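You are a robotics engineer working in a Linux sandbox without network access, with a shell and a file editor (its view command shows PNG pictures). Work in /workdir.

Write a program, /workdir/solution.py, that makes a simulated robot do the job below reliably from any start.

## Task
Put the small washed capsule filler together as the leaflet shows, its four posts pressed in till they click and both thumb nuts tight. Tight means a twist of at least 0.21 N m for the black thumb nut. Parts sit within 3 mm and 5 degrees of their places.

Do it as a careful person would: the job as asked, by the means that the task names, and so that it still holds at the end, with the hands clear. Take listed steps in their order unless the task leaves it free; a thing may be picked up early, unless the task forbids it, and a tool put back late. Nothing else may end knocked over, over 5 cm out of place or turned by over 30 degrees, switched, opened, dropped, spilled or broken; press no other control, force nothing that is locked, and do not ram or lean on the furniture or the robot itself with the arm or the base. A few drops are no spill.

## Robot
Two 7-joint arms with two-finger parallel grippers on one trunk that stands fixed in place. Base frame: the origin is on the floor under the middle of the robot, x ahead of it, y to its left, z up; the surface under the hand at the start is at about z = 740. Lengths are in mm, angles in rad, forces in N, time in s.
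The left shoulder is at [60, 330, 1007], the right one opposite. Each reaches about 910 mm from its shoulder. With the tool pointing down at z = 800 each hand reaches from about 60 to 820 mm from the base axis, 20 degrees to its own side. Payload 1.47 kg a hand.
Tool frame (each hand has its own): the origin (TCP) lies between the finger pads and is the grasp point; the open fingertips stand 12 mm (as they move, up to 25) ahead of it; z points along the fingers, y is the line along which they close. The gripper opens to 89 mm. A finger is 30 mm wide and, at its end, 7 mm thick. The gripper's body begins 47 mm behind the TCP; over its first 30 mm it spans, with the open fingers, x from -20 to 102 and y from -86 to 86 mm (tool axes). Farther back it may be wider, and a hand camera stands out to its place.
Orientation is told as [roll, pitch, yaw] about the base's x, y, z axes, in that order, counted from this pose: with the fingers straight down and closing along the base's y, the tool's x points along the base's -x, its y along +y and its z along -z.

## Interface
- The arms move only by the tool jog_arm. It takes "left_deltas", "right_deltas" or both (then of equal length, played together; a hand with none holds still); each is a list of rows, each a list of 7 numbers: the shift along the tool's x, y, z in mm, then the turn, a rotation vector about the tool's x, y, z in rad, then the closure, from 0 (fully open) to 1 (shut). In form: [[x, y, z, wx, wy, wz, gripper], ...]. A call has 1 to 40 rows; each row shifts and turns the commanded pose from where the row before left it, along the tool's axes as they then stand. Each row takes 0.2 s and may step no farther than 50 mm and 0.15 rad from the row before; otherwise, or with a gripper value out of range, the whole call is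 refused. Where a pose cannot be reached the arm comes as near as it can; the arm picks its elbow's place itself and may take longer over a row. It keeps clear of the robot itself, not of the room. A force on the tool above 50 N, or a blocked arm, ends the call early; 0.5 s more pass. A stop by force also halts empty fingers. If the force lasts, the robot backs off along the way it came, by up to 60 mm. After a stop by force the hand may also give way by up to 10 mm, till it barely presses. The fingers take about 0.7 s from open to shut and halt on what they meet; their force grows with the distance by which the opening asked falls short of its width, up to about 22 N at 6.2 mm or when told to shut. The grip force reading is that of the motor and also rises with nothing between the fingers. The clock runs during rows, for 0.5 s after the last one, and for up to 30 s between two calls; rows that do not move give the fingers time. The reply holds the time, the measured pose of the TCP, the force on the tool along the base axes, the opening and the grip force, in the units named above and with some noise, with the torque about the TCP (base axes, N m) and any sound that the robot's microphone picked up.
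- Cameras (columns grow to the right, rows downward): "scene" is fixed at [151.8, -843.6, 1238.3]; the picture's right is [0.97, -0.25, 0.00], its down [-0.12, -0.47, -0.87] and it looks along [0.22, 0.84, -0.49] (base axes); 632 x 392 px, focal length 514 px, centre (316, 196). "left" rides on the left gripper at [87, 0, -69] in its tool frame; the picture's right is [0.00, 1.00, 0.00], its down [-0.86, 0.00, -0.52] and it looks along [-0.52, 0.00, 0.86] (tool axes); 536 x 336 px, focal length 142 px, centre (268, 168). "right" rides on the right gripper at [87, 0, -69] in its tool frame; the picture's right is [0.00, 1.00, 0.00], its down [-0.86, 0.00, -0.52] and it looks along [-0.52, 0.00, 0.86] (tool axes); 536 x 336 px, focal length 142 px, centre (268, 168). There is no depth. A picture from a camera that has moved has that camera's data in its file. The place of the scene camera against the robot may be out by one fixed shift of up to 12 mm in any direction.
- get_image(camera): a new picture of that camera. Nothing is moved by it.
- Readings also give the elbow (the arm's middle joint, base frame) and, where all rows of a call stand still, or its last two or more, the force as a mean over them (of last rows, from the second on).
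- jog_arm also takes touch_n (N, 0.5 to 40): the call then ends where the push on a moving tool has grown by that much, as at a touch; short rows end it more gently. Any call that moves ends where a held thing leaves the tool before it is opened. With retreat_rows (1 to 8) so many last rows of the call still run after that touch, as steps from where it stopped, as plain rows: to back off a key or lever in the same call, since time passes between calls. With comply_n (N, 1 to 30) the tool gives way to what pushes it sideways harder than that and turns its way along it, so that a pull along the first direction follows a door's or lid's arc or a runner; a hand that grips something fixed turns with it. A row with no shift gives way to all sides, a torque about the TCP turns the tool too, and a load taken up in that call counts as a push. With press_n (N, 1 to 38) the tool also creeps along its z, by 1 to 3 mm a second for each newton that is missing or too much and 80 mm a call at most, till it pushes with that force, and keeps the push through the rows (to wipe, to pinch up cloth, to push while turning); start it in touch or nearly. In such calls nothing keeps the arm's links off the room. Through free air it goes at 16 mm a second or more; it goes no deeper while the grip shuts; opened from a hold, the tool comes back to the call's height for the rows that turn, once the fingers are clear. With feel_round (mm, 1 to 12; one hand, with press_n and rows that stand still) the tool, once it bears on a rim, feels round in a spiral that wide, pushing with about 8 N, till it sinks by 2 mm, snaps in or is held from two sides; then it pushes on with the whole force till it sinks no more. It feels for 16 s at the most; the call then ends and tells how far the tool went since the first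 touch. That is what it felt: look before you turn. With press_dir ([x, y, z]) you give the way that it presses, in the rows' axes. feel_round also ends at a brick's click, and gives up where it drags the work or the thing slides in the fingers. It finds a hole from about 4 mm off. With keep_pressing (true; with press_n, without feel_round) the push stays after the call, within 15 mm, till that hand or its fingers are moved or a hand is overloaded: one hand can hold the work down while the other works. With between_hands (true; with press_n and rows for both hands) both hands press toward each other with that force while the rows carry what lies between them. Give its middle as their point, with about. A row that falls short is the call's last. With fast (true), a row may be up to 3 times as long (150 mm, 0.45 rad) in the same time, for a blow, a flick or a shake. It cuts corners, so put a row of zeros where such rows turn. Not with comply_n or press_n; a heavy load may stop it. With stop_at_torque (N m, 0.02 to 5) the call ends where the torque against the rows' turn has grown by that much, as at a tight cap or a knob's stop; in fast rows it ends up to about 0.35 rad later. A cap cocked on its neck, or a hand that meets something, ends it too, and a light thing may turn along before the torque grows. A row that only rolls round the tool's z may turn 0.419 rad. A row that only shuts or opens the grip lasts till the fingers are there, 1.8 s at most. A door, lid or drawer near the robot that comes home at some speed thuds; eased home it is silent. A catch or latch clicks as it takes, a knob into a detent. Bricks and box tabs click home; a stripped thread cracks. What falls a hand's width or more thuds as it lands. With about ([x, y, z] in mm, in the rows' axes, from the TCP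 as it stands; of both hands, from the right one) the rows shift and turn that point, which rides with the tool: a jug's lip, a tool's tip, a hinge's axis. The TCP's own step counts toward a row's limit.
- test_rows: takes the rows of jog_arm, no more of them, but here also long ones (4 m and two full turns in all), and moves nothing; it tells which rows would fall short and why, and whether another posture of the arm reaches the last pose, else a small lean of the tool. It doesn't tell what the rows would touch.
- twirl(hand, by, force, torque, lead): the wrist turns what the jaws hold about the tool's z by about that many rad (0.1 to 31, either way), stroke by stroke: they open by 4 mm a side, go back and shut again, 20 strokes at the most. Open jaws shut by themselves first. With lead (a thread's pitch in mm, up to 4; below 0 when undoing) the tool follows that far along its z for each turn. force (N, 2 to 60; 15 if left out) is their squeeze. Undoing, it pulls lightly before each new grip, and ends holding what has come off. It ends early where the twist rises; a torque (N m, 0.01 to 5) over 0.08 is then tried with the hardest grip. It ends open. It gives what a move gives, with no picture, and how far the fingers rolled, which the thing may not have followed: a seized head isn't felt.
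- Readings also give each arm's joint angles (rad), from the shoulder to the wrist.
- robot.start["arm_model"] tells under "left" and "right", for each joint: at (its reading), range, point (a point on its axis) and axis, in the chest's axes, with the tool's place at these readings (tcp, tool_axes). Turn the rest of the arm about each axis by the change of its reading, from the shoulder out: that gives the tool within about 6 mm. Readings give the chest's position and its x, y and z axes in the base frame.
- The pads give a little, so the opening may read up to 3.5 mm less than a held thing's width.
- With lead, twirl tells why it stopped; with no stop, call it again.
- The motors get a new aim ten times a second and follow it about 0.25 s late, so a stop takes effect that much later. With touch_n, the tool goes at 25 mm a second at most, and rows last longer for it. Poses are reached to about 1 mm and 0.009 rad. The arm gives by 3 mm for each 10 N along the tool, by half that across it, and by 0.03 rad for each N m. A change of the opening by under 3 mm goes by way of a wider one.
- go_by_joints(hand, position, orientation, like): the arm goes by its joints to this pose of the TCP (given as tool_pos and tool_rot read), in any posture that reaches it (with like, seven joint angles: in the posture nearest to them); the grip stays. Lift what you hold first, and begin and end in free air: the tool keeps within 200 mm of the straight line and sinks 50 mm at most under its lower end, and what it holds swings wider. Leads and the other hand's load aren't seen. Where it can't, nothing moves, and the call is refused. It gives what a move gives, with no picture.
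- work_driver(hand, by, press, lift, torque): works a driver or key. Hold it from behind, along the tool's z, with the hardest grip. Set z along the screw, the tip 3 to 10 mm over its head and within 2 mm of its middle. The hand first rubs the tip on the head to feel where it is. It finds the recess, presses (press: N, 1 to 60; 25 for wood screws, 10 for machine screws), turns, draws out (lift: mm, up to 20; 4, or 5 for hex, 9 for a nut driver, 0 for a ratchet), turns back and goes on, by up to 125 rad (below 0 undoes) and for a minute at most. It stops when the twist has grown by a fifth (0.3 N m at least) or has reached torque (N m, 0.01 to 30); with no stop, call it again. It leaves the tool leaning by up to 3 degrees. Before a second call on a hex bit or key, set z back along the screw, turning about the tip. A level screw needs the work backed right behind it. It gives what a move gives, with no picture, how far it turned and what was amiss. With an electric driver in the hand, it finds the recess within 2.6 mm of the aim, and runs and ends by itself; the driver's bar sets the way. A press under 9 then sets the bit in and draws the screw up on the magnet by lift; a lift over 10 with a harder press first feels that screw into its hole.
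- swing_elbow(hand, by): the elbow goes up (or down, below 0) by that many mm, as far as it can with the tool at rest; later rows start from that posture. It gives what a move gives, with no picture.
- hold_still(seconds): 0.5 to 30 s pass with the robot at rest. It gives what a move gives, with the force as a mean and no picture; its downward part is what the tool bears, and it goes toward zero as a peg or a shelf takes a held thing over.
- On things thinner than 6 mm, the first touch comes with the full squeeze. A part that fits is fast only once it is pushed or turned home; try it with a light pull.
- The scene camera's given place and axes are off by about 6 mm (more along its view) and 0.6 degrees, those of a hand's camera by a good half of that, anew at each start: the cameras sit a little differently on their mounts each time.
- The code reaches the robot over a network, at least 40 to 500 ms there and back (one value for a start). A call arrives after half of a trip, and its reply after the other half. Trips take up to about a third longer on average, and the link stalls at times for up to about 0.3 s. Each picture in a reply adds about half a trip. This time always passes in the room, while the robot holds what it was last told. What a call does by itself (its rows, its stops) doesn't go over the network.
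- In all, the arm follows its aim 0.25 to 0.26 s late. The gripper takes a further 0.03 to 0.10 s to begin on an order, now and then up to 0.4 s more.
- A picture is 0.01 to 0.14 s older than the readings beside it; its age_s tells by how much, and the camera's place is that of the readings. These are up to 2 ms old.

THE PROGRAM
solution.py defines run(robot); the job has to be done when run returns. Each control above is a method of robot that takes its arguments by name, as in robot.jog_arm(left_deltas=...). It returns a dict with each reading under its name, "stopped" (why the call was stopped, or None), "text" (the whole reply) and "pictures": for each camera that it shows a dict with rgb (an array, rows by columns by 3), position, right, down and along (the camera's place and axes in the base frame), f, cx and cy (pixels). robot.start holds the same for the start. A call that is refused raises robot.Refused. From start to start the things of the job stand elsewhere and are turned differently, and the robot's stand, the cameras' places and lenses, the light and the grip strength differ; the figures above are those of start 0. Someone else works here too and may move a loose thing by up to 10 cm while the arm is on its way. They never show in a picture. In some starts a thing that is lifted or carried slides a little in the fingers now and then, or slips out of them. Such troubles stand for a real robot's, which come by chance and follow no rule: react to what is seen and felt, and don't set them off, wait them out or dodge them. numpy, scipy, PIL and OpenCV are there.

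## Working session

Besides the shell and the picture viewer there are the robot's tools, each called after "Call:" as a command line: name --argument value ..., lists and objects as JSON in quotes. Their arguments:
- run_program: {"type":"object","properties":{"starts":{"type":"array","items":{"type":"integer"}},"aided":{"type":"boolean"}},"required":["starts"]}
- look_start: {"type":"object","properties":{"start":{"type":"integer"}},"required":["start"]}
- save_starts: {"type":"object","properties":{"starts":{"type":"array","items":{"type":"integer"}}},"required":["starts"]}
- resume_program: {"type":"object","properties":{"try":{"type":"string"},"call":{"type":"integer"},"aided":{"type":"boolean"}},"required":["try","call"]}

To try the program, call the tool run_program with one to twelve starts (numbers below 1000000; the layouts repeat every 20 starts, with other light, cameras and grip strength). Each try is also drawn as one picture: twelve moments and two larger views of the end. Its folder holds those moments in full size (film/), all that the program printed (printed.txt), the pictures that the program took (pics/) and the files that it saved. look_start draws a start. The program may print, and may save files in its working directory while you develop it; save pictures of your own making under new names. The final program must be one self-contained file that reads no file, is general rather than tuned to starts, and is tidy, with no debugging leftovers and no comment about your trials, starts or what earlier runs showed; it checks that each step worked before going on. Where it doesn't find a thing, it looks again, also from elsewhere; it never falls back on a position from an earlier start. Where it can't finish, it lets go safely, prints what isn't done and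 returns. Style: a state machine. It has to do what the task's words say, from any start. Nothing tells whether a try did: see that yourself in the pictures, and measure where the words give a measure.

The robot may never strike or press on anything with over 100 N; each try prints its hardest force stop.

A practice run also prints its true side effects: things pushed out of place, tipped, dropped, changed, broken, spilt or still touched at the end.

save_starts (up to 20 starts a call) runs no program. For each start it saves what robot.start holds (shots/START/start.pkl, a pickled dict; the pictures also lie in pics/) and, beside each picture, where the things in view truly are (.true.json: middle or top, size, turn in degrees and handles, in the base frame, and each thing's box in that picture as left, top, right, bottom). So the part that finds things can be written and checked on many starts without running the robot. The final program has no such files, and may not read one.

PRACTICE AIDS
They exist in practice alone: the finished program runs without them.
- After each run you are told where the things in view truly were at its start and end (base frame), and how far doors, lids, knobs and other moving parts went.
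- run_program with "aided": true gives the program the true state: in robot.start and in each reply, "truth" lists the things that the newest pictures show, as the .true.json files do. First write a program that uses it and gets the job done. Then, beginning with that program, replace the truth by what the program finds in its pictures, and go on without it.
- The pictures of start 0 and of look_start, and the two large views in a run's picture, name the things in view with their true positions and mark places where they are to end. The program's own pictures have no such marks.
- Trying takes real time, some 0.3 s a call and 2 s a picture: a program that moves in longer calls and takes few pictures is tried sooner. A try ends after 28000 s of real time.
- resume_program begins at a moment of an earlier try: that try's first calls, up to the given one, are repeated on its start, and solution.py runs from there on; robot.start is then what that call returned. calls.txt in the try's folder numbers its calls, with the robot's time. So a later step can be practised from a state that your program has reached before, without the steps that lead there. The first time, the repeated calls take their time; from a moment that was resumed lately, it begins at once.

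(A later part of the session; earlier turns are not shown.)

View /workdir/v/grid0.png

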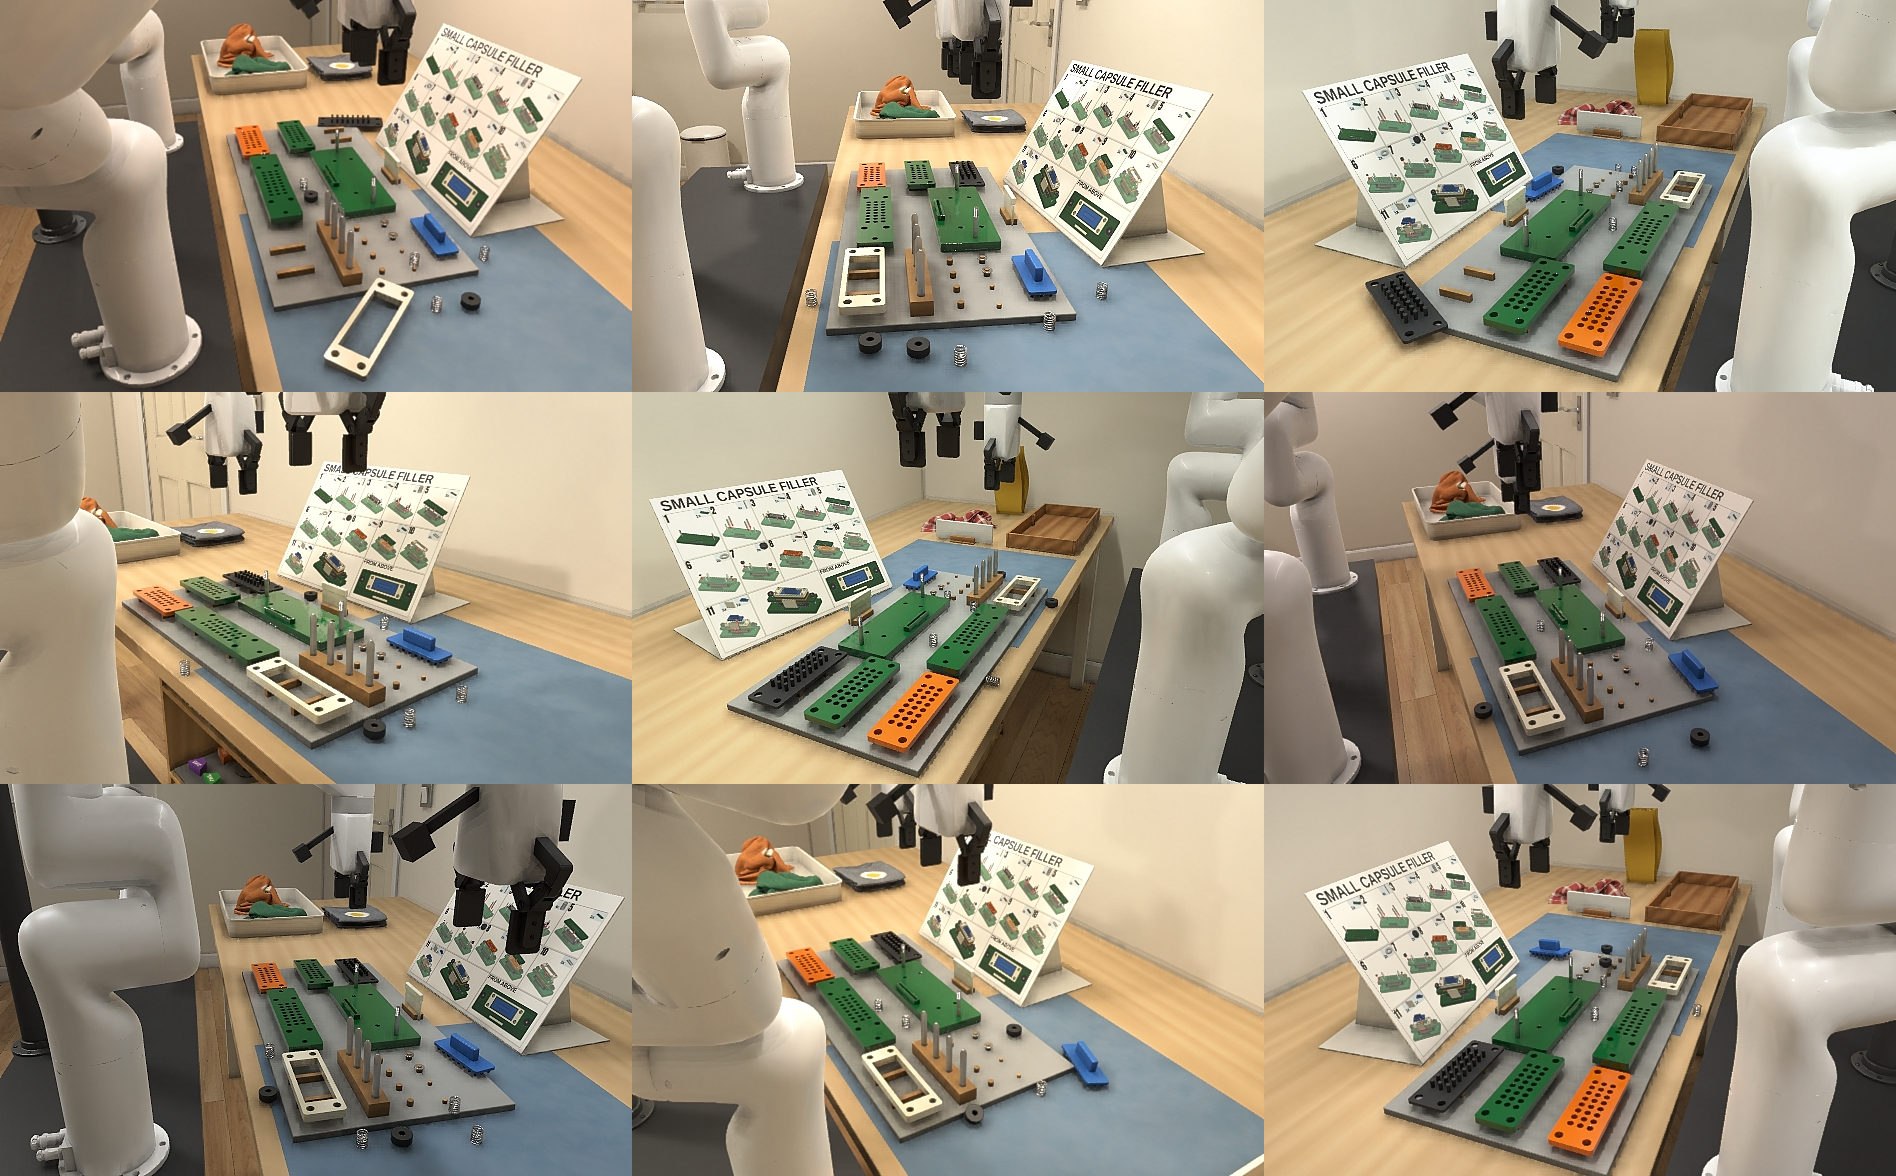

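View /workdir/v/grid1.png

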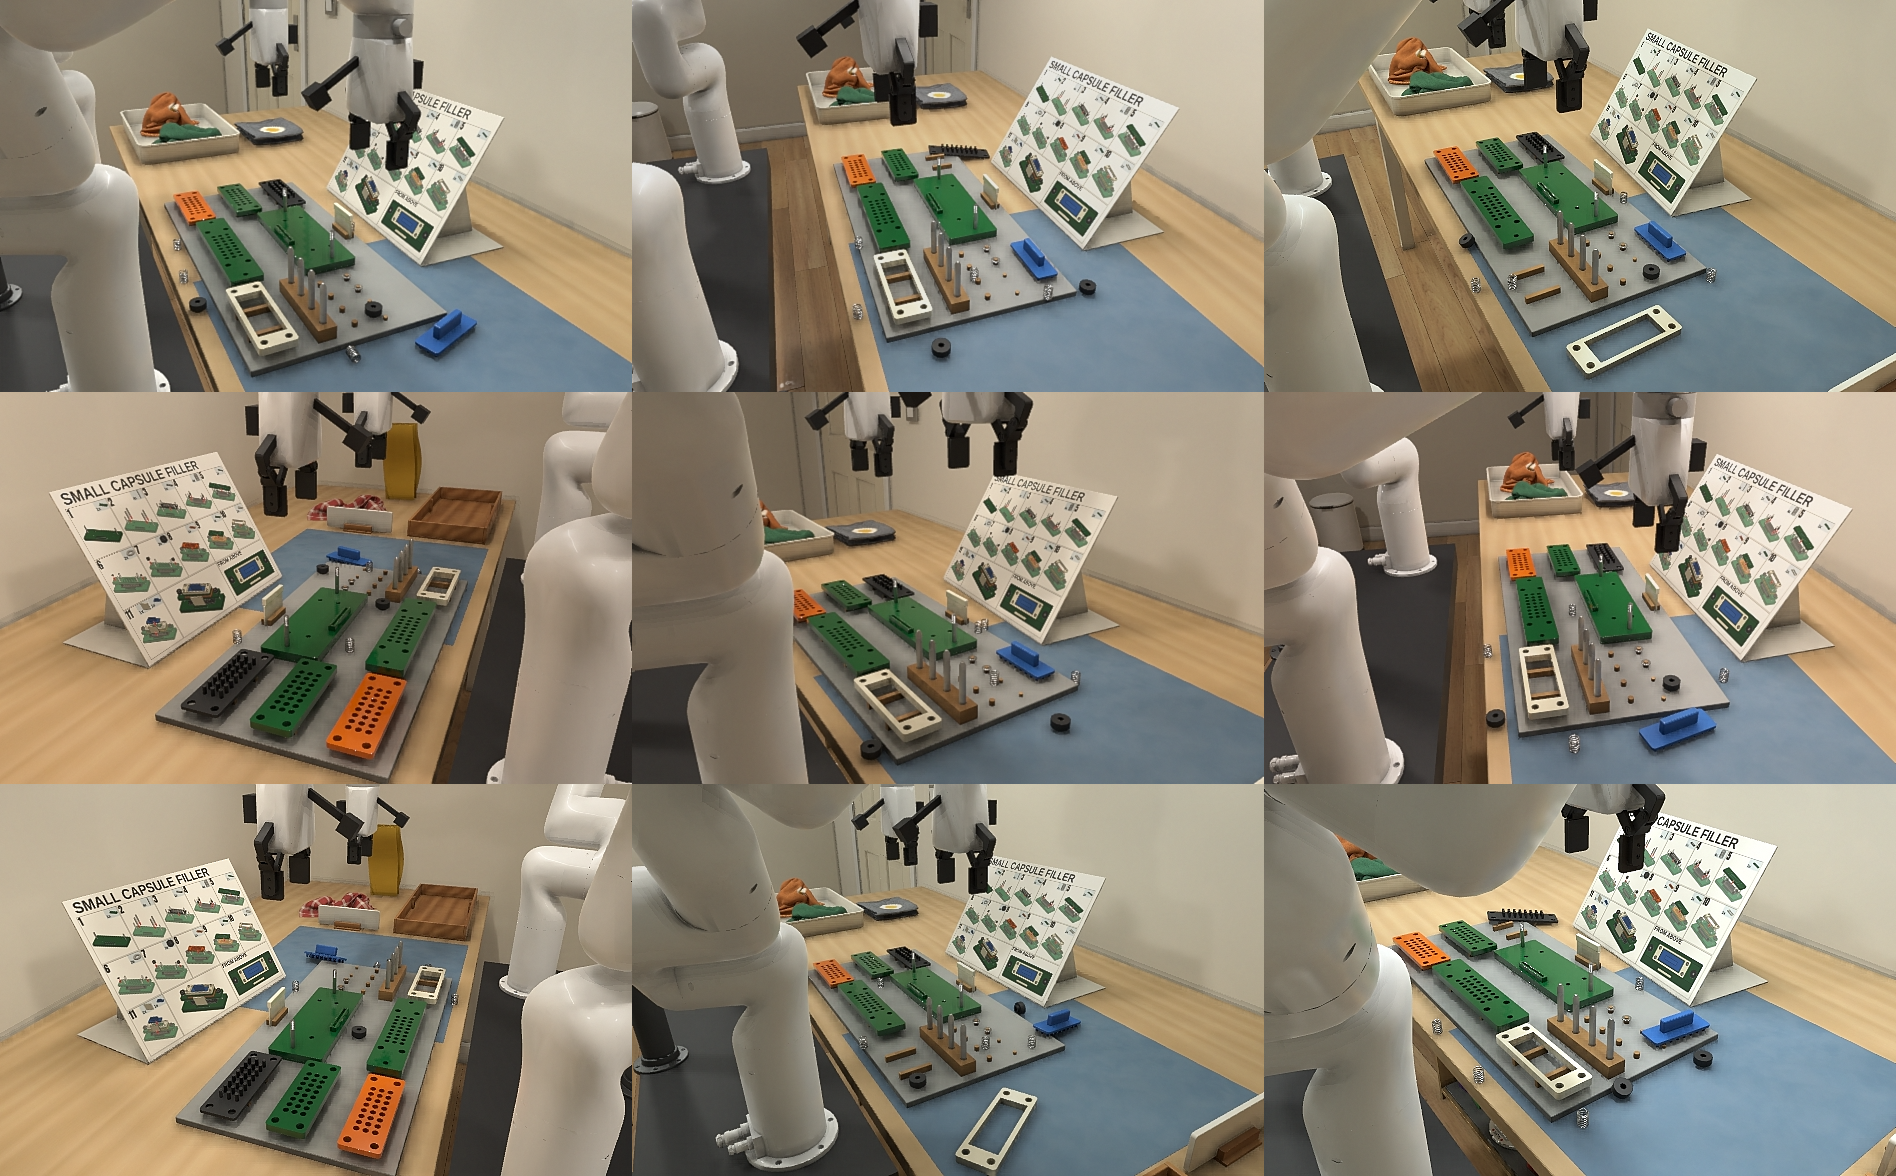

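```bash
cd /workdir; python - <<'E'
import json,pickle
import numpy as np
for s in range(20):
    d={}
    for c in ['scene','left','right']:
        for t in json.load(open(f'/workdir/shots/{s}/pics/000_{c}.true.json'))['things']:
            d[(t['name'],tuple(t['centre']))]=t
    st=pickle.load(open(f'shots/{s}/start.pkl','rb'))
    lp=[t for t in d.values() if t['name']=='long hole plate'][0]
    o=np.array(lp['centre'][:2])-[285,10]
    print('---',s,'off',o,'chest',st['chest position'],st['chest axes'][0],'L',st['left_tool_pos'],st['left_tool_rot'],'R',st['right_tool_pos'],st['right_tool_rot'], 'f',st['pictures']['left']['f'],st['pictures']['right']['f'],st['pictures']['scene']['f'], st['pictures']['left']['rgb'].shape)
    home={'ejector plate':(480,235),'long hole plate':(285,10),'small blue tamper':(510,-215),'small capping plate':(377,235),'small guard frame':(270,-215),'small middle plate':(275,235),'white scraper card':(525,10)}
    out=[]
    for k in sorted(d):
        t=d[k]; p=np.array(t['centre'][:2])-o
        if t['name'] in home and np.allclose(p,home[t['name']],atol=1) and t['yaw']==-90: continue
        if t['name']=='guide post' and p[0]==345: continue
        if t['name']=='steel washer' and p[0]==447: continue
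        out.append(f"{t['name'].split()[-2][:3]}{t['name'].split()[-1][:3]}({p[0]:.0f},{p[1]:.0f},{t['centre'][2]:.0f} y{t['yaw']:.0f} t{t['tilt']})")
    print('   ',' '.join(out))
E
```

```text
--- 0 off [0. 0.] chest [0.0, 0.1, 1006.9] [1.0, 0.0004, 0.0] L [460.3, 48.5, 1001.4] [0.0, 0.0, 0.0] R [368.2, -280.6, 1078.1] [0.0, 0.0, 0.0] f 142.3 142.3 513.9 (336, 536, 3)
    coispr(344,12,762 y-73 t0) coispr(447,-358,750 y-159 t0) coispr(452,-269,762 y39 t0) coispr(574,-269,750 y-166 t0) ejepla(537,313,760 y-17 t0) guafra(344,-374,752 y-135 t5)
--- 1 off [ 0. 50.] chest [-0.2, 0.0, 1007.0] [1.0, 0.0004, 0.0] L [433.2, 162.6, 1012.9] [0.0, 0.0, 0.0] R [416.4, -202.4, 1043.6] [0.0, -0.002, 0.0] f 142.3 142.3 538.5 (336, 536, 3)
    coispr(199,-227,750 y-77 t0) coispr(383,-373,750 y-165 t0) coispr(505,-316,750 y-138 t0) coispr(600,-251,750 y17 t0)
--- 2 off [ 0. 50.] chest [-0.0, -0.0, 1007.0] [1.0, 0.0004, 0.0] L [427.9, 176.0, 1001.4] [0.0, 0.0, 0.0] R [424.4, -184.6, 1058.3] [0.0, -0.002, 0.0] f 142.3 142.3 538.5 (336, 536, 3)
    coispr(351,-21,762 y-5 t0) coispr(396,-293,762 y149 t0) coispr(397,-195,762 y139 t0) coispr(443,-324,750 y144 t0) ejepla(534,307,760 y-32 t0) blutam(540,-127,770 y81 t0)
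--- 3 off [100.   0.] chest [-0.2, 0.0, 1007.0] [1.0, 0.0004, 0.0] L [455.5, 81.6, 1001.2] [0.0, 0.0, 0.001] R [395.5, -240.1, 1065.8] [0.0, 0.0, 0.002] f 142.3 142.3 538.5 (336, 536, 3)
    coispr(195,-34,750 y-1 t0) coispr(356,-338,750 y-166 t0) coispr(459,-339,750 y25 t0) coispr(541,-109,762 y-37 t0)
--- 4 off [100. 100.] chest [-0.1, 0.0, 1007.0] [1.0, 0.0004, 0.0] L [383.8, 258.9, 1101.9] [0.0, 0.0, 0.002] R [435.4, -157.2, 999.2] [0.0, 0.0, 0.0] f 142.3 142.3 471.1 (336, 536, 3)
    thunut(199,-231,748 y2 t0) coispr(212,101,747 y93 t90) coispr(335,-120,762 y-88 t0) coispr(346,44,762 y118 t0) coispr(408,-147,762 y48 t0)
--- 5 off [ 100. -100.] chest [0.0, 0.1, 1006.8] [1.0, 0.0004, 0.0] L [460.3, 47.6, 973.6] [0.0, 0.0, 0.0] R [388.0, -252.1, 1093.6] [0.0, 0.0, 0.002] f 142.3 142.3 498.2 (336, 536, 3)
    coispr(357,-2,762 y-122 t0) coispr(378,-380,750 y76 t0) coispr(519,-145,762 y66 t0) blutam(543,-248,770 y85 t0)
--- 6 off [ 50. -50.] chest [0.2, -0.1, 1006.9] [1.0, 0.0004, 0.0] L [461.8, 32.1, 973.6] [0.0, 0.0, 0.002] R [459.4, -447.0, 1039.0] [0.0, 0.0, 0.0] f 142.3 142.3 506.8 (336, 536, 3)
    coispr(228,-96,762 y-60 t0) coispr(310,-327,750 y59 t0) coispr(450,-302,762 y-143 t0) coispr(456,-353,750 y-40 t0) blutam(531,-178,770 y-80 t0)
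--- 7 off [ 0. 50.] chest [0.1, 0.0, 1007.0] [1.0, 0.0004, 0.0] L [433.4, 162.5, 1052.6] [0.0, 0.0, 0.0] R [359.3, -155.6, 1087.8] [0.0, 0.0, 0.0] f 142.3 142.3 538.5 (336, 536, 3)
    coispr(191,-48,750 y-13 t0) coispr(339,17,762 y-166 t0) coispr(358,-61,762 y-20 t0) coispr(462,-319,750 y10 t0) blutam(563,-307,760 y71 t7)
--- 8 off [ 0. 50.] chest [0.0, 0.0, 1007.1] [1.0, 0.0004, 0.0] L [447.2, 118.7, 1026.3] [0.0, 0.0, 0.0] R [428.9, -254.5, 1027.1] [0.0, 0.0, 0.0] f 142.3 142.3 518.7 (336, 536, 3)
    coispr(198,-117,750 y-115 t0) coispr(361,-10,762 y-24 t0) coispr(377,-315,750 y34 t0) coispr(391,-144,762 y12 t0) blutam(563,-261,766 y-19 t11)
--- 9 off [  0. -50.] chest [-0.1, 0.1, 1007.0] [1.0, 0.0004, 0.0] L [444.0, 130.4, 1027.2] [0.0, 0.0, 0.0] R [436.8, -303.7, 1014.1] [0.0, 0.0, 0.0] f 142.3 142.3 538.5 (336, 536, 3)
    coispr(197,-20,750 y59 t0) coispr(211,105,750 y-108 t0) coispr(367,-327,747 y-1 t90) coispr(556,32,750 y13 t0) blutam(513,-344,758 y19 t0)
--- 10 off [100. -50.] chest [-0.1, 0.1, 1007.0] [1.0, 0.0004, 0.0] L [457.1, 72.8, 1046.5] [0.0, 0.0, 0.0] R [372.7, -274.4, 1072.9] [0.0, 0.0, 0.0] f 142.3 142.3 464.7 (336, 536, 3)
    coispr(195,-235,750 y153 t0) coispr(226,-66,762 y89 t0) coispr(395,-222,762 y-73 t0) coispr(490,-303,762 y162 t0) ejepla(557,290,759 y167 t7)
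--- 11 off [100.   0.] chest [0.1, -0.2, 1007.1] [1.0, 0.0004, 0.0] L [442.0, 136.6, 1064.2] [0.0, 0.0, 0.0] R [393.7, -243.2, 1082.2] [0.0, 0.0, 0.002] f 142.3 142.3 526.2 (336, 536, 3)
    coispr(188,-166,750 y123 t0) coispr(238,-200,762 y54 t0) coispr(535,-57,762 y177 t0) coispr(539,-322,750 y119 t0) guafra(339,-374,746 y4 t0)
--- 12 off [ 0. 50.] chest [-0.0, -0.2, 1007.1] [1.0, 0.0004, 0.0] L [421.1, 191.9, 1011.9] [0.0, 0.0, 0.0] R [424.9, -183.3, 1008.6] [0.0, 0.0, 0.002] f 142.3 142.3 538.5 (336, 536, 3)
    coispr(336,-316,747 y-2 t90) coispr(359,70,762 y56 t0) coispr(436,-281,762 y-23 t0) coispr(542,111,762 y157 t0) blutam(506,-345,758 y-16 t0)
--- 13 off [0. 0.] chest [-0.0, 0.1, 1007.0] [1.0, 0.0004, 0.0] L [384.8, 71.8, 1061.3] [0.0, 0.0, 0.0] R [385.8, -255.0, 1097.6] [0.0, 0.0, 0.002] f 142.3 142.3 506.3 (336, 536, 3)
    coispr(436,-230,762 y134 t0) coispr(526,-63,762 y159 t0) coispr(556,-287,750 y95 t0) coispr(560,-38,750 y145 t0)
--- 14 off [50.  0.] chest [0.0, -0.0, 1007.2] [1.0, 0.0, 0.0] L [423.9, 185.2, 1018.7] [0.0, 0.0, 0.0] R [483.8, -226.3, 1007.0] [0.0, 0.0, 0.0] f 142.3 142.3 479.2 (336, 536, 3)
    coispr(188,-93,750 y1 t0) coispr(298,-340,750 y153 t0) coispr(358,0,762 y-15 t0) coispr(566,-241,750 y-174 t0) blutam(447,-341,758 y-166 t0)
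--- 15 off [0. 0.] chest [0.1, -0.0, 1007.1] [1.0, 0.0004, 0.0] L [441.3, 139.2, 1058.0] [0.0, 0.0, 0.0] R [469.7, -356.3, 1008.2] [0.0, 0.0, 0.0] f 142.3 142.3 503.3 (336, 536, 3)
    coispr(209,-200,750 y-12 t0) coispr(287,-347,750 y-101 t0) coispr(408,-323,747 y3 t90) coispr(540,-121,762 y-27 t0) blutam(540,-319,766 y-15 t26)
--- 16 off [  0. -50.] chest [0.1, -0.1, 1006.9] [1.0, 0.0004, 0.0] L [448.2, 114.7, 1040.2] [0.0, 0.0, 0.0] R [387.7, -252.8, 1053.6] [0.0, 0.0, 0.0] f 142.3 142.3 464.8 (336, 536, 3)
    coispr(226,-117,762 y-23 t0) coispr(356,123,762 y-7 t0) coispr(415,-236,762 y-126 t0) coispr(489,-276,762 y28 t0) blutam(580,-244,765 y-169 t8) guafra(319,-416,746 y-148 t0)
--- 17 off [50.  0.] chest [0.0, 0.0, 1007.0] [1.0, 0.0004, 0.0] L [385.6, 68.3, 1095.3] [0.0, 0.0, 0.0] R [374.9, -271.3, 1069.2] [0.0, 0.0, 0.0] f 142.3 142.3 538.5 (336, 536, 3)
    coispr(192,-172,750 y119 t0) coispr(195,-23,750 y-115 t0) coispr(257,-329,750 y107 t0) coispr(541,-123,762 y129 t0) ejepla(551,296,760 y-25 t8) blutam(487,-266,770 y-7 t0)
--- 18 off [150. -50.] chest [-0.0, -0.0, 1007.0] [1.0, 0.0004, 0.0] L [450.7, 105.2, 1043.1] [0.0, 0.0, 0.0] R [460.2, -305.1, 1047.6] [0.0, 0.0, 0.0] f 142.3 142.3 538.5 (336, 536, 3)
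    coispr(307,-346,750 y128 t0) coispr(345,55,762 y-72 t0) coispr(351,-104,762 y-50 t0) coispr(398,-330,750 y119 t0) blutam(511,-188,770 y-86 t0)
--- 19 off [ 50. -50.] chest [-0.1, 0.0, 1007.1] [1.0, 0.0004, 0.0] L [450.8, 104.5, 1044.1] [0.0, 0.0, 0.0] R [435.3, -305.3, 1054.0] [0.0, 0.0, 0.0] f 142.3 142.3 491.1 (336, 536, 3)
    thunut(523,-315,752 y-176 t57) coispr(310,-364,750 y-77 t0) coispr(349,31,762 y160 t0) coispr(373,-243,762 y-169 t0) coispr(561,-244,750 y91 t0)
```

```bash
cd /workdir
python - <<'E'
import pickle,numpy as np
st=pickle.load(open('/workdir/shots/0/start.pkl','rb'))
def ray(c,u,v):
    p=st['pictures'][c]; d=p['along']+p['right']*(u-p['cx'])/p['f']+p['down']*(v-p['cy'])/p['f']; return p['position'],d/np.linalg.norm(d)
def onz(c,u,v,z):
    o,d=ray(c,u,v); return o+d*(z-o[2])/d[2]
a=onz('scene',473,236,740);b=onz('scene',376,143,740);print(a,b)
for (u,v),y in (((581,78),a[1]),((443,23),b[1])):
    o,d=ray('scene',u,v); print(o+d*(y-o[1])/d[1])
E
cat > lib0.py <<'E'
import numpy as np, time, os, pickle
from scipy.spatial.transform import Rotation as Rot
R0=np.diag([-1.,1.,-1.])
def rpy(r,p,y): return Rot.from_euler('xyz',[r,p,y]).as_matrix()@R0
class Rb:
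    def __init__(s,robot):
        s.r=robot; s.last=robot.start; s.g={'left':0.,'right':0.}
    def pose(s,h): return np.array(s.last[h+'_tool_pos'],float), rpy(*s.last[h+'_tool_rot'])
    def rows(s,h,p,R,g,step=40,astep=0.14):
        p0,Ra=s.pose(h)
        if R is None: R=Ra
        rv=Rot.from_matrix(Ra.T@R).as_rotvec(); d=np.array(p,float)-p0
        n=int(max(1,np.ceil(np.linalg.norm(d)/step),np.ceil(np.linalg.norm(rv)/astep)))
        out=[];Rc=Ra
        for i in range(n):
            out.append([*map(float,Rc.T@d/n),*map(float,rv/n),float(g)]); Rc=Rc@Rot.from_rotvec(rv/n).as_matrix()
        return out
    def move(s,h,p,R=None,g=None,step=40,astep=0.14,**k):
        if g is None: g=s.g[h]
        s.g[h]=g
        s.last=s.r.jog_arm(**{h+'_deltas':s.rows(h,p,R,g,step,astep)},**k)
        return s.last
    def pic(s,c):
        r=s.r.get_image(camera=c); return r['pictures'][c]
E
cat lib0.py > solution.py; cat >> solution.py <<'E'
def run(robot):
    print(os.getcwd(), os.listdir('.'), os.path.exists('/workdir/lib0.py'), [m for m in dir(robot) if not m.startswith('_')])
    b=Rb(robot)
    t=time.time()
    r=b.move('right',[330,-400,1080],rpy(0,0,0)); print(time.time()-t, r['text'], list(r['pictures']), list(r))
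    R=rpy(0,-0.9,0)
    for y in (130,0,-130):
        for cam in ([500,y,960],[550,y,1060]):
            p=np.array(cam)-R@np.array([87,0,-69.])
            r=b.move('left',p,R); print(p,r['left_tool_pos'],r['left_tool_rot'],r['stopped'],r['time'])
            t=time.time(); r=robot.get_image(camera='left'); print(time.time()-t)
    print(r['text'],list(r))
E
```

```text
[ 605.73440031 -191.65824527  740.        ] [585.44761115 232.72682193 740.        ]
[ 746.60292136 -191.65824527 1008.77530505]
[ 727.40839462  232.72682193 1014.18960548]
```

Call:
run_program --starts '[0]'

```text
start 0: the program ran to its end; ended at 13 s after 13 calls; force stops 0; side effects: none; picture: runs/002_start0/film.png
truly, at the start (base frame, mm): coil spring middle [447.0, -358.0, 750.0], turned -159.0 degrees; coil spring middle [452.0, -269.0, 762.0], turned 39.0 degrees; coil spring middle [574.0, -269.0, 750.0], turned -166.0 degrees; coil spring middle [344.0, 12.0, 762.0], turned -73.0 degrees; ejector plate middle [537.0, 313.0, 760.0], turned -17.0 degrees; long hole plate middle [285.0, 10.0, 770.0], turned -90.0 degrees; small middle plate middle [275.0, 235.0, 768.0], turned -90.0 degrees; small capping plate middle [377.0, 235.0, 769.0], turned -90.0 degrees; small guard frame middle [344.0, -374.0, 752.0], turned -135.0 degrees; steel washer middle [447.0, -155.0, 761.0], turned -90.0 degrees; steel washer middle [447.0, -195.0, 761.0], turned -90.0 degrees; small blue tamper middle [510.0, -215.0, 770.0], turned -90.0 degrees; white scraper card middle [525.0, 10.0, 779.0], turned -90.0 degrees; guide post middle [345.0, -155.0, 795.0], turned -90.0 degrees; guide post middle [345.0, -195.0, 795.0], turned -90.0 degrees; guide post middle [345.0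, -235.0, 795.0], turned -90.0 degrees
truly, at the end (base frame, mm): coil spring middle [447.0, -358.0, 750.0], turned -159.0 degrees; coil spring middle [452.0, -269.0, 762.0], turned 39.0 degrees; coil spring middle [574.0, -269.0, 750.0], turned -166.0 degrees; coil spring middle [344.0, 12.0, 762.0], turned -73.0 degrees; ejector plate middle [537.0, 313.0, 760.0], turned -17.0 degrees; long hole plate middle [285.0, 10.0, 770.0], turned -90.0 degrees; small middle plate middle [275.0, 235.0, 768.0], turned -90.0 degrees; small capping plate middle [377.0, 235.0, 769.0], turned -90.0 degrees; small guard frame middle [344.0, -374.0, 752.0], turned -135.0 degrees; steel washer middle [447.0, -155.0, 761.0], turned -90.0 degrees; steel washer middle [447.0, -195.0, 761.0], turned -90.0 degrees; small blue tamper middle [510.0, -215.0, 770.0], turned -90.0 degrees; white scraper card middle [525.0, 10.0, 779.0], turned -90.0 degrees; guide post middle [345.0, -155.0, 795.0], turned -90.0 degrees; guide post middle [345.0, -195.0, 795.0], turned -90.0 degrees; guide post middle [345.0, -235.0, 795.0], turned -90.0 degrees
/workdir/runs/002_start0 ['.link', 'solution.py', 'printed.txt', 'pics'] True ['Refused', 'start']
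0.7195289134979248 time: 1.6
left_tool_pos: [460.2, 48.0, 1001.5]
left_tool_rot: [0.0, 0.0, 0.0]
left_force: [0.4, 0.1, -0.7]
left_moment: [0.04, 0.0, -0.01]
left_grip_width: 88.9
left_gripper_force: 0.1
left_joint angles: [0.468, 0.045, 0.148, 1.888, -0.007, 1.208, -2.522]
left_elbow: [116.8, 293.5, 1298.0]
right_tool_pos: [331.8, -400.7, 1079.1]
right_tool_rot: [0.002, 0.0, 0.0]
right_force: [1.1, 0.0, 0.1]
right_moment: [0.01, -0.03, -0.02]
right_grip_width: 88.8
right_gripper_force: 0.0
right_joint angles: [1.059, -1.094, -0.682, 2.241, -0.618, 1.827, -2.62]
right_elbow: [-28.6, -557.1, 1177.2]
right joints allow a turn about the tool's z of: [6.283, -1.222]
chest position: [0.0, -0.0, 1006.9]
chest axes: [[1.0, -0.0001, 0.0], [0.0001, 1.0, 0.0], [0.0, 0.0, 1.0]] [] ['stopped', 'text', 'time', 'left_tool_pos', 'left_tool_rot', 'left_force', 'left_moment', 'left_grip_width', 'left_gripper_force', 'left_joint angles', 'left_elbow', 'right_tool_pos', 'right_tool_rot', 'right_force', 'right_moment', 'right_grip_width', 'right_gripper_force', 'right_joint angles', 'right_elbow', "right joints allow a turn about the tool's z of", 'chest position', 'chest axes', 'pictures']
[608.129624   130.         985.25835333] [608.4, 130.0, 984.4] [-0.004, -0.897, 0.005] None 3.6
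0.46787238121032715
[ 658.129624    130.         1085.25835333] [652.9, 129.8, 1083.9] [-0.002, -0.9, 0.003] None 5.2
0.6031289100646973
[608.129624     0.         985.25835333] [608.8, 1.3, 986.9] [0.009, -0.906, -0.005] None 7.1
0.3979954719543457
[ 658.129624      0.         1085.25835333] [661.4, -4.8, 1089.5] [0.0, -0.895, -0.009] None 8.7
0.43178892135620117
[ 608.129624   -130.          985.25835333] [609.1, -126.8, 981.9] [-0.007, -0.903, 0.009] None 10.7
0.6171450614929199
[ 658.129624   -130.         1085.25835333] [657.7, -128.9, 1084.4] [0.009, -0.899, -0.003] None 12.3
0.4031941890716553
taken ['stopped', 'text', 'taken', 'pictures']
```

```bash
cd /workdir; ls runs/002_start0 runs/002_start0/pics runs/002_start0/film; cat runs/002_start0/calls.txt | head -5; python -c "
from PIL import Image
import glob
f=sorted(glob.glob('runs/002_start0/pics/*left.png'));print(f)
f=f[-6:]
W=Image.new('RGB',(536*3*2//2*1,336*2))
W=Image.new('RGB',(1920,1300))
for i,x in enumerate(f):
    im=Image.open(x).rotate(180).crop((108,60,428,336)).resize((640,552),Image.LANCZOS)
    W.paste(im,((i//2)*640,(1-i%2)*600))
W.save('v/a.png')
"
```

```text
runs/002_start0:
calls.txt
film
film.png
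pics
printed.txt
solution.py

runs/002_start0/film:
00_0s.png
01_0s.png
02_5s.png
03_5s.png
04_5s.png
05_5s.png
06_11s.png
07_11s.png
08_11s.png
09_11s.png
10_13s.png
11_13s.png

runs/002_start0/pics:
000_left.json
000_left.png
000_right.json
000_right.png
000_scene.json
000_scene.png
003_left.json
003_left.png
006_left.json
006_left.png
008_left.json
008_left.png
010_left.json
010_left.png
013_left.json
013_left.png
015_left.json
015_left.png
1 1.6 s jog_arm
2 3.6 s jog_arm
3 3.8 s get_image
4 5.2 s jog_arm
5 5.3 s get_image
['runs/002_start0/pics/000_left.png', 'runs/002_start0/pics/003_left.png', 'runs/002_start0/pics/006_left.png', 'runs/002_start0/pics/008_left.png', 'runs/002_start0/pics/010_left.png', 'runs/002_start0/pics/013_left.png', 'runs/002_start0/pics/015_left.png']
```

View /workdir/v/a.png

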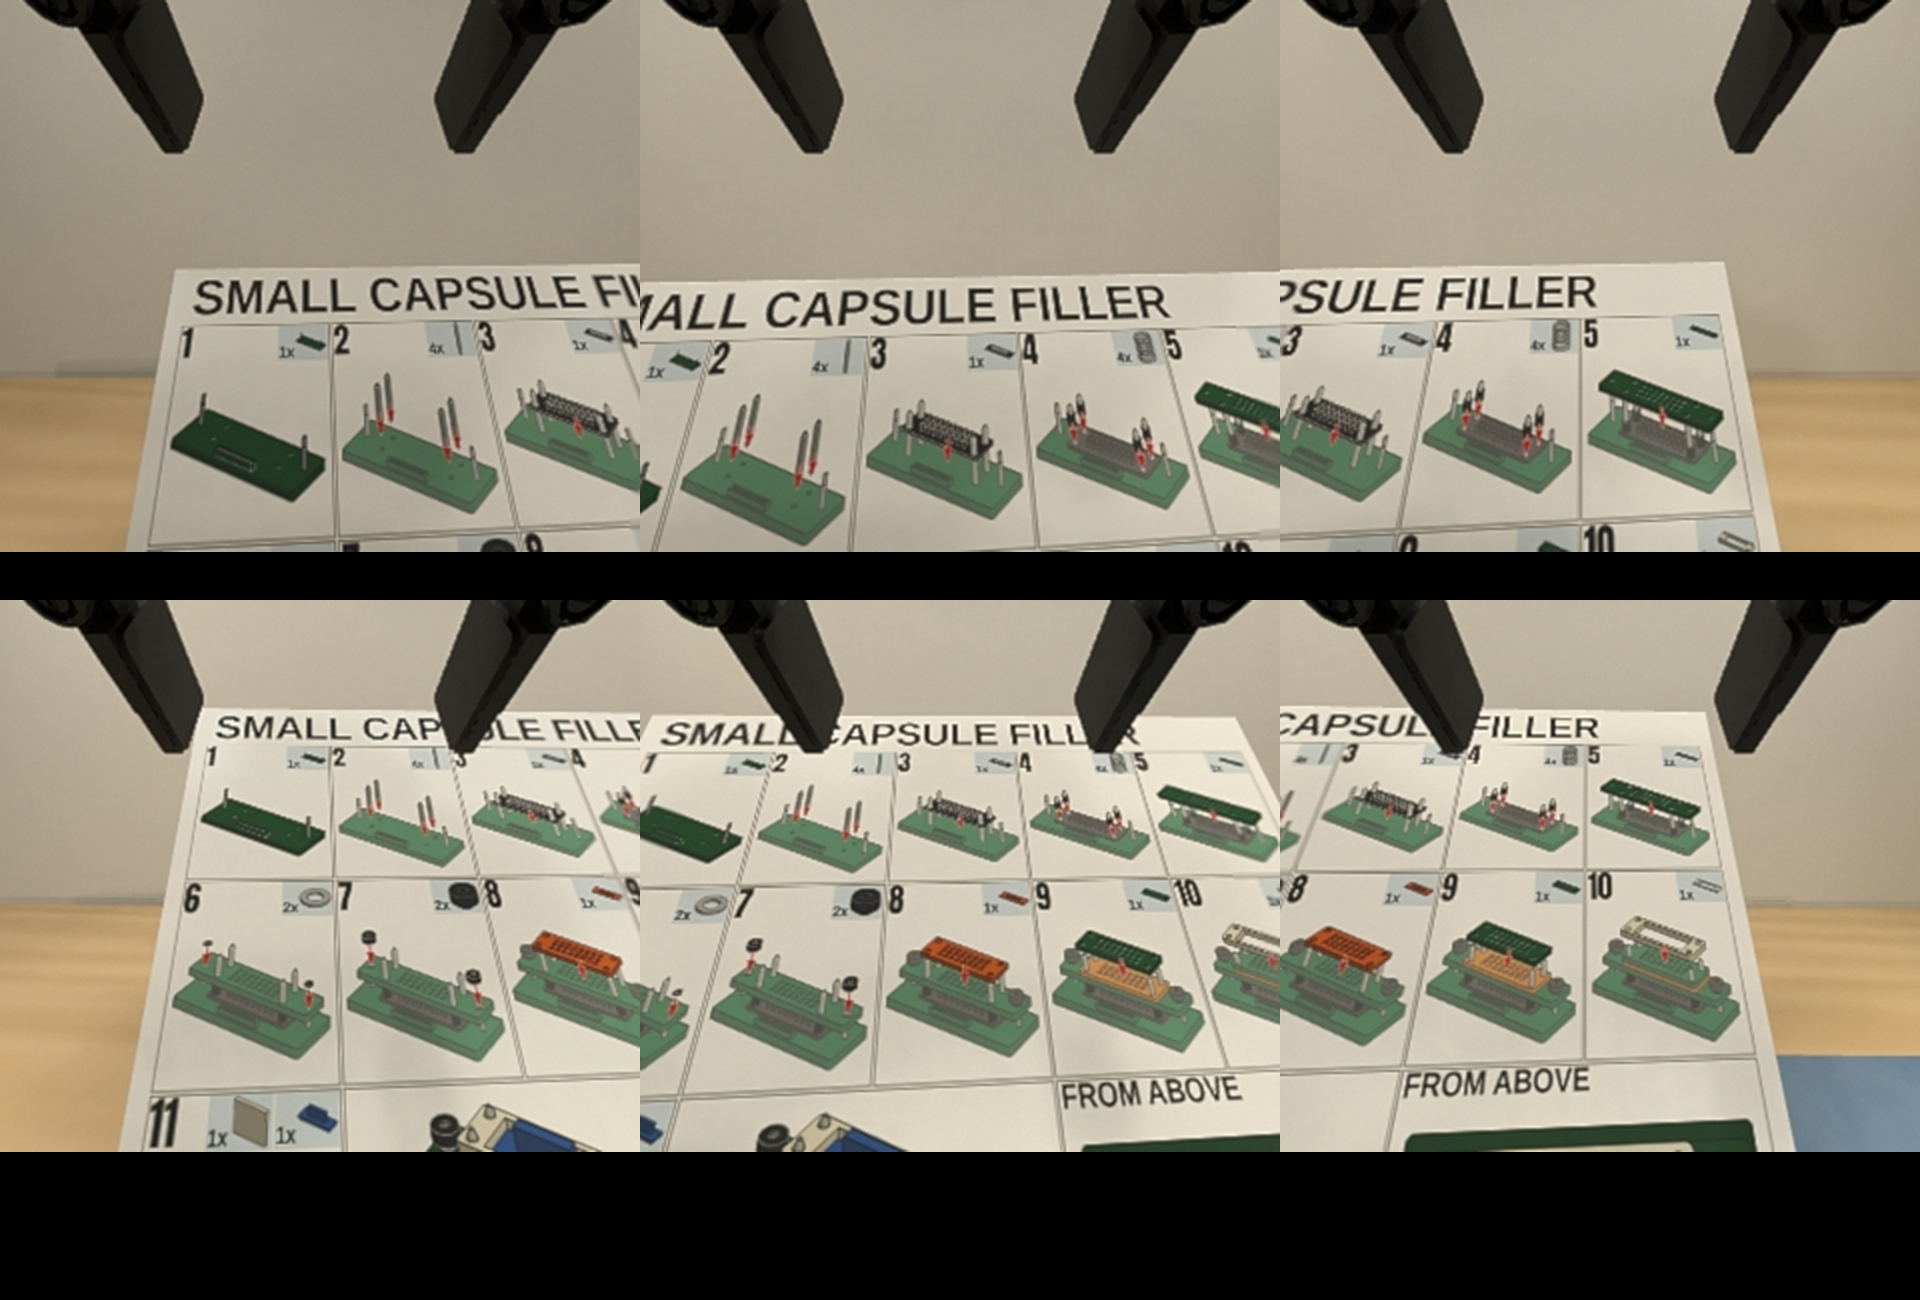

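```bash
cd /workdir; cat > solution.py <<'E'
import sys; sys.path.insert(0,'/workdir')
from lib0 import *
def run(robot):
    b=Rb(robot); P={}
    def shot(n,h='left'):
        b.last=robot.hold_still(seconds=0.5)
        p=b.pic(h); p['tool']=b.pose(h); P[n]=p
    def go(p,R=None,h='left',g=None):
        r=b.move(h,p,R,g); e=[np.round(np.array(r[h+'_tool_pos'])-p,1)]
        for i in range(2):
            b.last=r=robot.hold_still(seconds=0.5); e.append(np.round(np.array(r[h+'_tool_pos'])-p,1))
        r=b.move(h,p,R,g); e.append(np.round(np.array(r[h+'_tool_pos'])-p,1))
        b.last=r=robot.hold_still(seconds=0.5); e.append(np.round(np.array(r[h+'_tool_pos'])-p,1))
        print(np.round(p),*e,r[h+'_tool_rot'],r.get(h+" joints allow a turn about the tool's z of"))
    b.move('right',[330,-500,1080],rpy(0,0,0))
    R=rpy(0,-0.8,0)
    for y in (130,0,-130):
        go(np.array([480,y,880])-R@np.array([87,0,-69.]),R); shot(f'leaf{y}')
    R=rpy(0,0,0)
    go([450,0,900],R)
    for n,p in dict(base=[470,10,850],base2=[470,80,840],base3=[470,-60,840],wash=[480,-175,820],tamp=[540,-215,830],spr=[480,-358,800]).items():
        go([p[0],p[1],890],R); go(p,R); shot(n); b.move('left',[p[0],p[1],890],R)
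    for n,p in dict(frame=[380,-374,870],post=[390,-215,890],long=[330,10,840],mid=[320,235,830],cap=[420,235,830],ej=[560,313,830]).items():
        go([p[0],p[1],900],R); go(p,R); shot(n); b.move('left',[p[0],p[1],900],R)
    go([400,200,950],R)
    for g in (0,0.2,0.4,0.6,0.7,0.8,0.9,0.95,1.0):
        b.move('left',[400,200,950],R,g); shot(f'g{g}'); print(g,b.last['left_grip_width'],b.last['left_gripper_force'])
    pickle.dump(P,open('P.pkl','wb'))
E
```

```text
(no output)
```

Call:
run_program --starts '[0]'

```text
start 0: the program ran to its end; ended at 231 s after 215 calls; force stops 0; side effects: none; picture: runs/003_start0/film.png
truly, at the start (base frame, mm): coil spring middle [447.0, -358.0, 750.0], turned -159.0 degrees; coil spring middle [452.0, -269.0, 762.0], turned 39.0 degrees; coil spring middle [574.0, -269.0, 750.0], turned -166.0 degrees; coil spring middle [344.0, 12.0, 762.0], turned -73.0 degrees; ejector plate middle [537.0, 313.0, 760.0], turned -17.0 degrees; long hole plate middle [285.0, 10.0, 770.0], turned -90.0 degrees; small middle plate middle [275.0, 235.0, 768.0], turned -90.0 degrees; small capping plate middle [377.0, 235.0, 769.0], turned -90.0 degrees; small guard frame middle [344.0, -374.0, 752.0], turned -135.0 degrees; steel washer middle [447.0, -155.0, 761.0], turned -90.0 degrees; steel washer middle [447.0, -195.0, 761.0], turned -90.0 degrees; small blue tamper middle [510.0, -215.0, 770.0], turned -90.0 degrees; white scraper card middle [525.0, 10.0, 779.0], turned -90.0 degrees; guide post middle [345.0, -155.0, 795.0], turned -90.0 degrees; guide post middle [345.0, -195.0, 795.0], turned -90.0 degrees; guide post middle [345.0, -235.0, 795.0], turned -90.0 degrees
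truly, at the end (base frame, mm): coil spring middle [447.0, -358.0, 750.0], turned -159.0 degrees; coil spring middle [452.0, -269.0, 762.0], turned 39.0 degrees; coil spring middle [574.0, -269.0, 750.0], turned -166.0 degrees; coil spring middle [344.0, 12.0, 762.0], turned -73.0 degrees; ejector plate middle [537.0, 313.0, 760.0], turned -17.0 degrees; long hole plate middle [285.0, 10.0, 770.0], turned -90.0 degrees; small middle plate middle [275.0, 235.0, 768.0], turned -90.0 degrees; small capping plate middle [377.0, 235.0, 769.0], turned -90.0 degrees; small guard frame middle [344.0, -374.0, 752.0], turned -135.0 degrees; steel washer middle [447.0, -155.0, 761.0], turned -90.0 degrees; steel washer middle [447.0, -195.0, 761.0], turned -90.0 degrees; small blue tamper middle [510.0, -215.0, 770.0], turned -90.0 degrees; white scraper card middle [525.0, 10.0, 779.0], turned -90.0 degrees; guide post middle [345.0, -155.0, 795.0], turned -90.0 degrees; guide post middle [345.0, -195.0, 795.0], turned -90.0 degrees; guide post middle [345.0, -235.0, 795.0], turned -90.0 degrees
.6 -1.2 -0.5] [0.002, -0.002, -0.004] None
[ 480 -175  820] [-1.9  0.5  1.7] [-1.8  0.4  2.1] [-1.8  0.4  2. ] [-0.4 -0.2  0.4] [-0.4 -0.2  0.3] [-0.005, 0.002, -0.002] None
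[ 540 -215  890] [-9.8 10.  -1.4] [-9.9 10.  -1.5] [-9.9 10.  -1.5] [-10.1   9.7  -2.3] [-10.    9.5  -2. ] [-0.002, -0.002, 0.003] None
[ 540 -215  830] [-2.1  5.   9.7] [-2.1  4.9 10.1] [-2.1  4.9 10.1] [-2.5  4.   8.9] [-2.3  4.   8.6] [-0.005, -0.005, -0.004] None
[ 480 -358  890] [ 55.7 146.5 -42.7] [ 55.8 146.6 -42.8] [ 55.8 146.6 -42.8] [ 54.4 145.8 -41.9] [ 54.5 145.9 -41.9] [-0.003, -0.005, -0.004] None
[ 480 -358  800] [ 53.  143.3  45.9] [ 53.  143.2  46.7] [ 53.  143.2  46.7] [ 52.6 142.4  46.5] [ 52.6 142.4  46.5] [-0.007, -0.009, 0.005] None
[ 380 -374  900] [140.6 148.3 -50. ] [140.6 148.1 -50.1] [140.6 148.1 -50. ] [131.  140.4 -47.7] [130.9 140.1 -47.4] [-0.01, -0.011, -0.002] None
[ 380 -374  870] [116.  128.9 -16.5] [115.6 128.5 -16.5] [115.5 128.5 -16.5] [110.6 124.9 -16.7] [110.6 124.9 -16.6] [-0.01, -0.011, 0.0] None
[ 390 -215  900] [ 1.5 -1.1  1.1] [ 1.3 -1.3  0.6] [ 1.3 -1.3  0.7] [-0.2 -0.8  0.3] [-0.1 -0.9  0.4] [-0.002, 0.004, 0.002] None
[ 390 -215  890] [-0.4  1.  -0.6] [-0.5  0.9 -0.3] [-0.5  0.9 -0.4] [-0.2  0.   0.2] [-0.1  0.1  0.5] [-0.002, 0.004, -0.007] None
[330  10 900] [-0.2  1.1 -0.3] [-0.2  1.1 -0.3] [-0.2  1.1 -0.3] [0.1 0.7 0. ] [0.  0.6 0.1] [0.004, 0.0, 0.0] None
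[330  10 840] [ 2.3 -1.9 -0.2] [ 2.1 -1.5 -0.1] [ 2.1 -1.6 -0.2] [-0.1  0.6 -0.5] [ 0.   0.5 -0.3] [0.0, 0.0, 0.0] None
[320 235 900] [-1.5  2.1 -2.4] [-1.5  2.1 -2.4] [-1.5  2.1 -2.4] [ 0.3 -1.   1.3] [ 0.3 -1.   1.3] [0.0, 0.0, 0.0] None
[320 235 830] [-1.  -2.   0.1] [-0.9 -2.   0.3] [-0.9 -2.   0.3] [ 0.6 -0.1  0.2] [0.7 0.7 0.2] [0.0, 0.0, 0.0] None
[420 235 900] [ 0.6  0.2 -2.6] [ 0.1  0.5 -2.4] [ 0.1  0.5 -2.5] [ 0.7 -1.2  0.7] [ 0.4 -0.9  0.2] [0.0, 0.0, 0.0] None
[420 235 830] [-0.6  1.7  1.1] [-0.5  1.8  1.5] [-0.5  1.8  1.5] [-0.2 -1.  -0.3] [-0.1 -1.  -0.3] [-0.002, -0.004, 0.0] None
[560 313 900] [-0.7  0.4  1.2] [-1.4  1.2  0.6] [-1.3  1.2  0.7] [-0.3 -0.1 -0.2] [-0.3 -0.2 -0.1] [-0.004, -0.002, -0.002] None
[560 313 830] [-1.1  0.4  0.8] [-1.   0.7 -0.2] [-1.   0.7 -0.3] [ 0.5 -0.8 -0.1] [ 0.5 -0.8 -0.1] [0.003, 0.002, -0.002] None
[400 200 950] [ 0.7 -1.9  3.2] [ 0.8 -1.7  3. ] [ 0.8 -1.7  3. ] [ 0.1 -0.1 -1.2] [ 0.2  0.  -1.2] [-0.004, 0.002, 0.0] None
0 88.9 0.0
0.2 70.7 0.1
0.4 52.9 0.0
0.6 35.8 0.2
0.7 26.9 0.1
0.8 18.2 0.1
0.9 8.0 0.0
0.95 4.2 0.1
1.0 0.1 18.3
```

```bash
cd /workdir; head -8 runs/003_start0/printed.txt; cat > viz.py <<'E'
import numpy as np, pickle
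from PIL import Image, ImageDraw
def grid(ims,out='v/a.png',cols=2,scale=1.8,crop=None,rot=False,labels=None):
    L=[]
    for i,a in enumerate(ims):
        im=a if isinstance(a,Image.Image) else Image.fromarray(np.clip(a,0,255).astype('uint8'))
        im=im.convert('RGB')
        if crop: im=im.crop(crop)
        if rot: im=im.rotate(180)
        im=im.resize((int(im.width*scale),int(im.height*scale)),Image.BICUBIC)
        if labels: ImageDraw.Draw(im).text((3,3),str(labels[i]),fill=(255,0,255))
        L.append(im)
    w=max(i.width for i in L);h=max(i.height for i in L)
    W=Image.new('RGB',(w*cols,h*((len(L)+cols-1)//cols)))
    for i,im in enumerate(L): W.paste(im,((i%cols)*w,(i//cols)*h))
    W.save('/workdir/'+out)
E
python -c "
from viz import *
P=pickle.load(open('runs/003_start0/P.pkl','rb'))
grid([P[k]['rgb'] for k in ['leaf130','leaf0','leaf-130']],cols=3,scale=2.4,crop=(140,0,400,200),rot=True)
grid([P[k]['rgb'] for k in ['base','base2','wash','post']],'v/b.png',cols=2,scale=1.8)
"
```

```text
[590. 130. 894.] [ 0.2 -2.2 -1.6] [-0.1 -2.3 -1.8] [-0.1 -2.3 -1.8] [-1.2  1.4  0.4] [-1.   1.2  0.4] [-0.002, -0.801, 0.002] None
[590.   0. 894.] [-0.5  0.7  2.1] [-0.4  1.1  1.2] [-0.4  1.1  1.2] [ 0.8 -0.7 -0.2] [ 0.8 -0.6 -0.3] [0.0, -0.797, 0.0] None
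[ 590. -130.  894.] [ 2.9  0.8 -0.1] [ 2.9  0.9 -0.2] [ 2.9  0.9 -0.2] [-0.3 -0.8 -0.8] [-0.2 -0.6 -0.6] [0.0, -0.799, 0.0] None
[450   0 900] [-0.4  0.8 -4.5] [-0.6  0.3 -4.3] [-0.6  0.3 -4.2] [0.4 0.1 2. ] [0.4 0.1 1.8] [0.003, -0.002, -0.004] None
[470  10 890] [-0.9  0.8 -1. ] [-1.1  0.6 -1.1] [-1.1  0.6 -1. ] [-0.6 -0.6  1.3] [-0.5 -0.5  1.3] [-0.002, 0.003, 0.004] None
[470  10 850] [-0.8 -0.4  0.3] [-0.8  0.   0.4] [-0.8  0.   0.4] [1.  0.1 0.9] [0.9 0.1 0.8] [-0.003, 0.002, 0.004] None
[470  80 890] [ 0.2 -0.8 -2.7] [ 0.3 -0.8 -2.5] [ 0.3 -0.8 -2.5] [-0.2  1.7  0.5] [0.1 1.5 1. ] [0.0, 0.0, 0.0] None
[470  80 840] [-0.8  0.2  2.7] [-0.8  0.2  2.8] [-0.8  0.2  2.8] [ 0.2 -0.2  1. ] [0.  0.  0.7] [0.0, 0.0, 0.0] None
```

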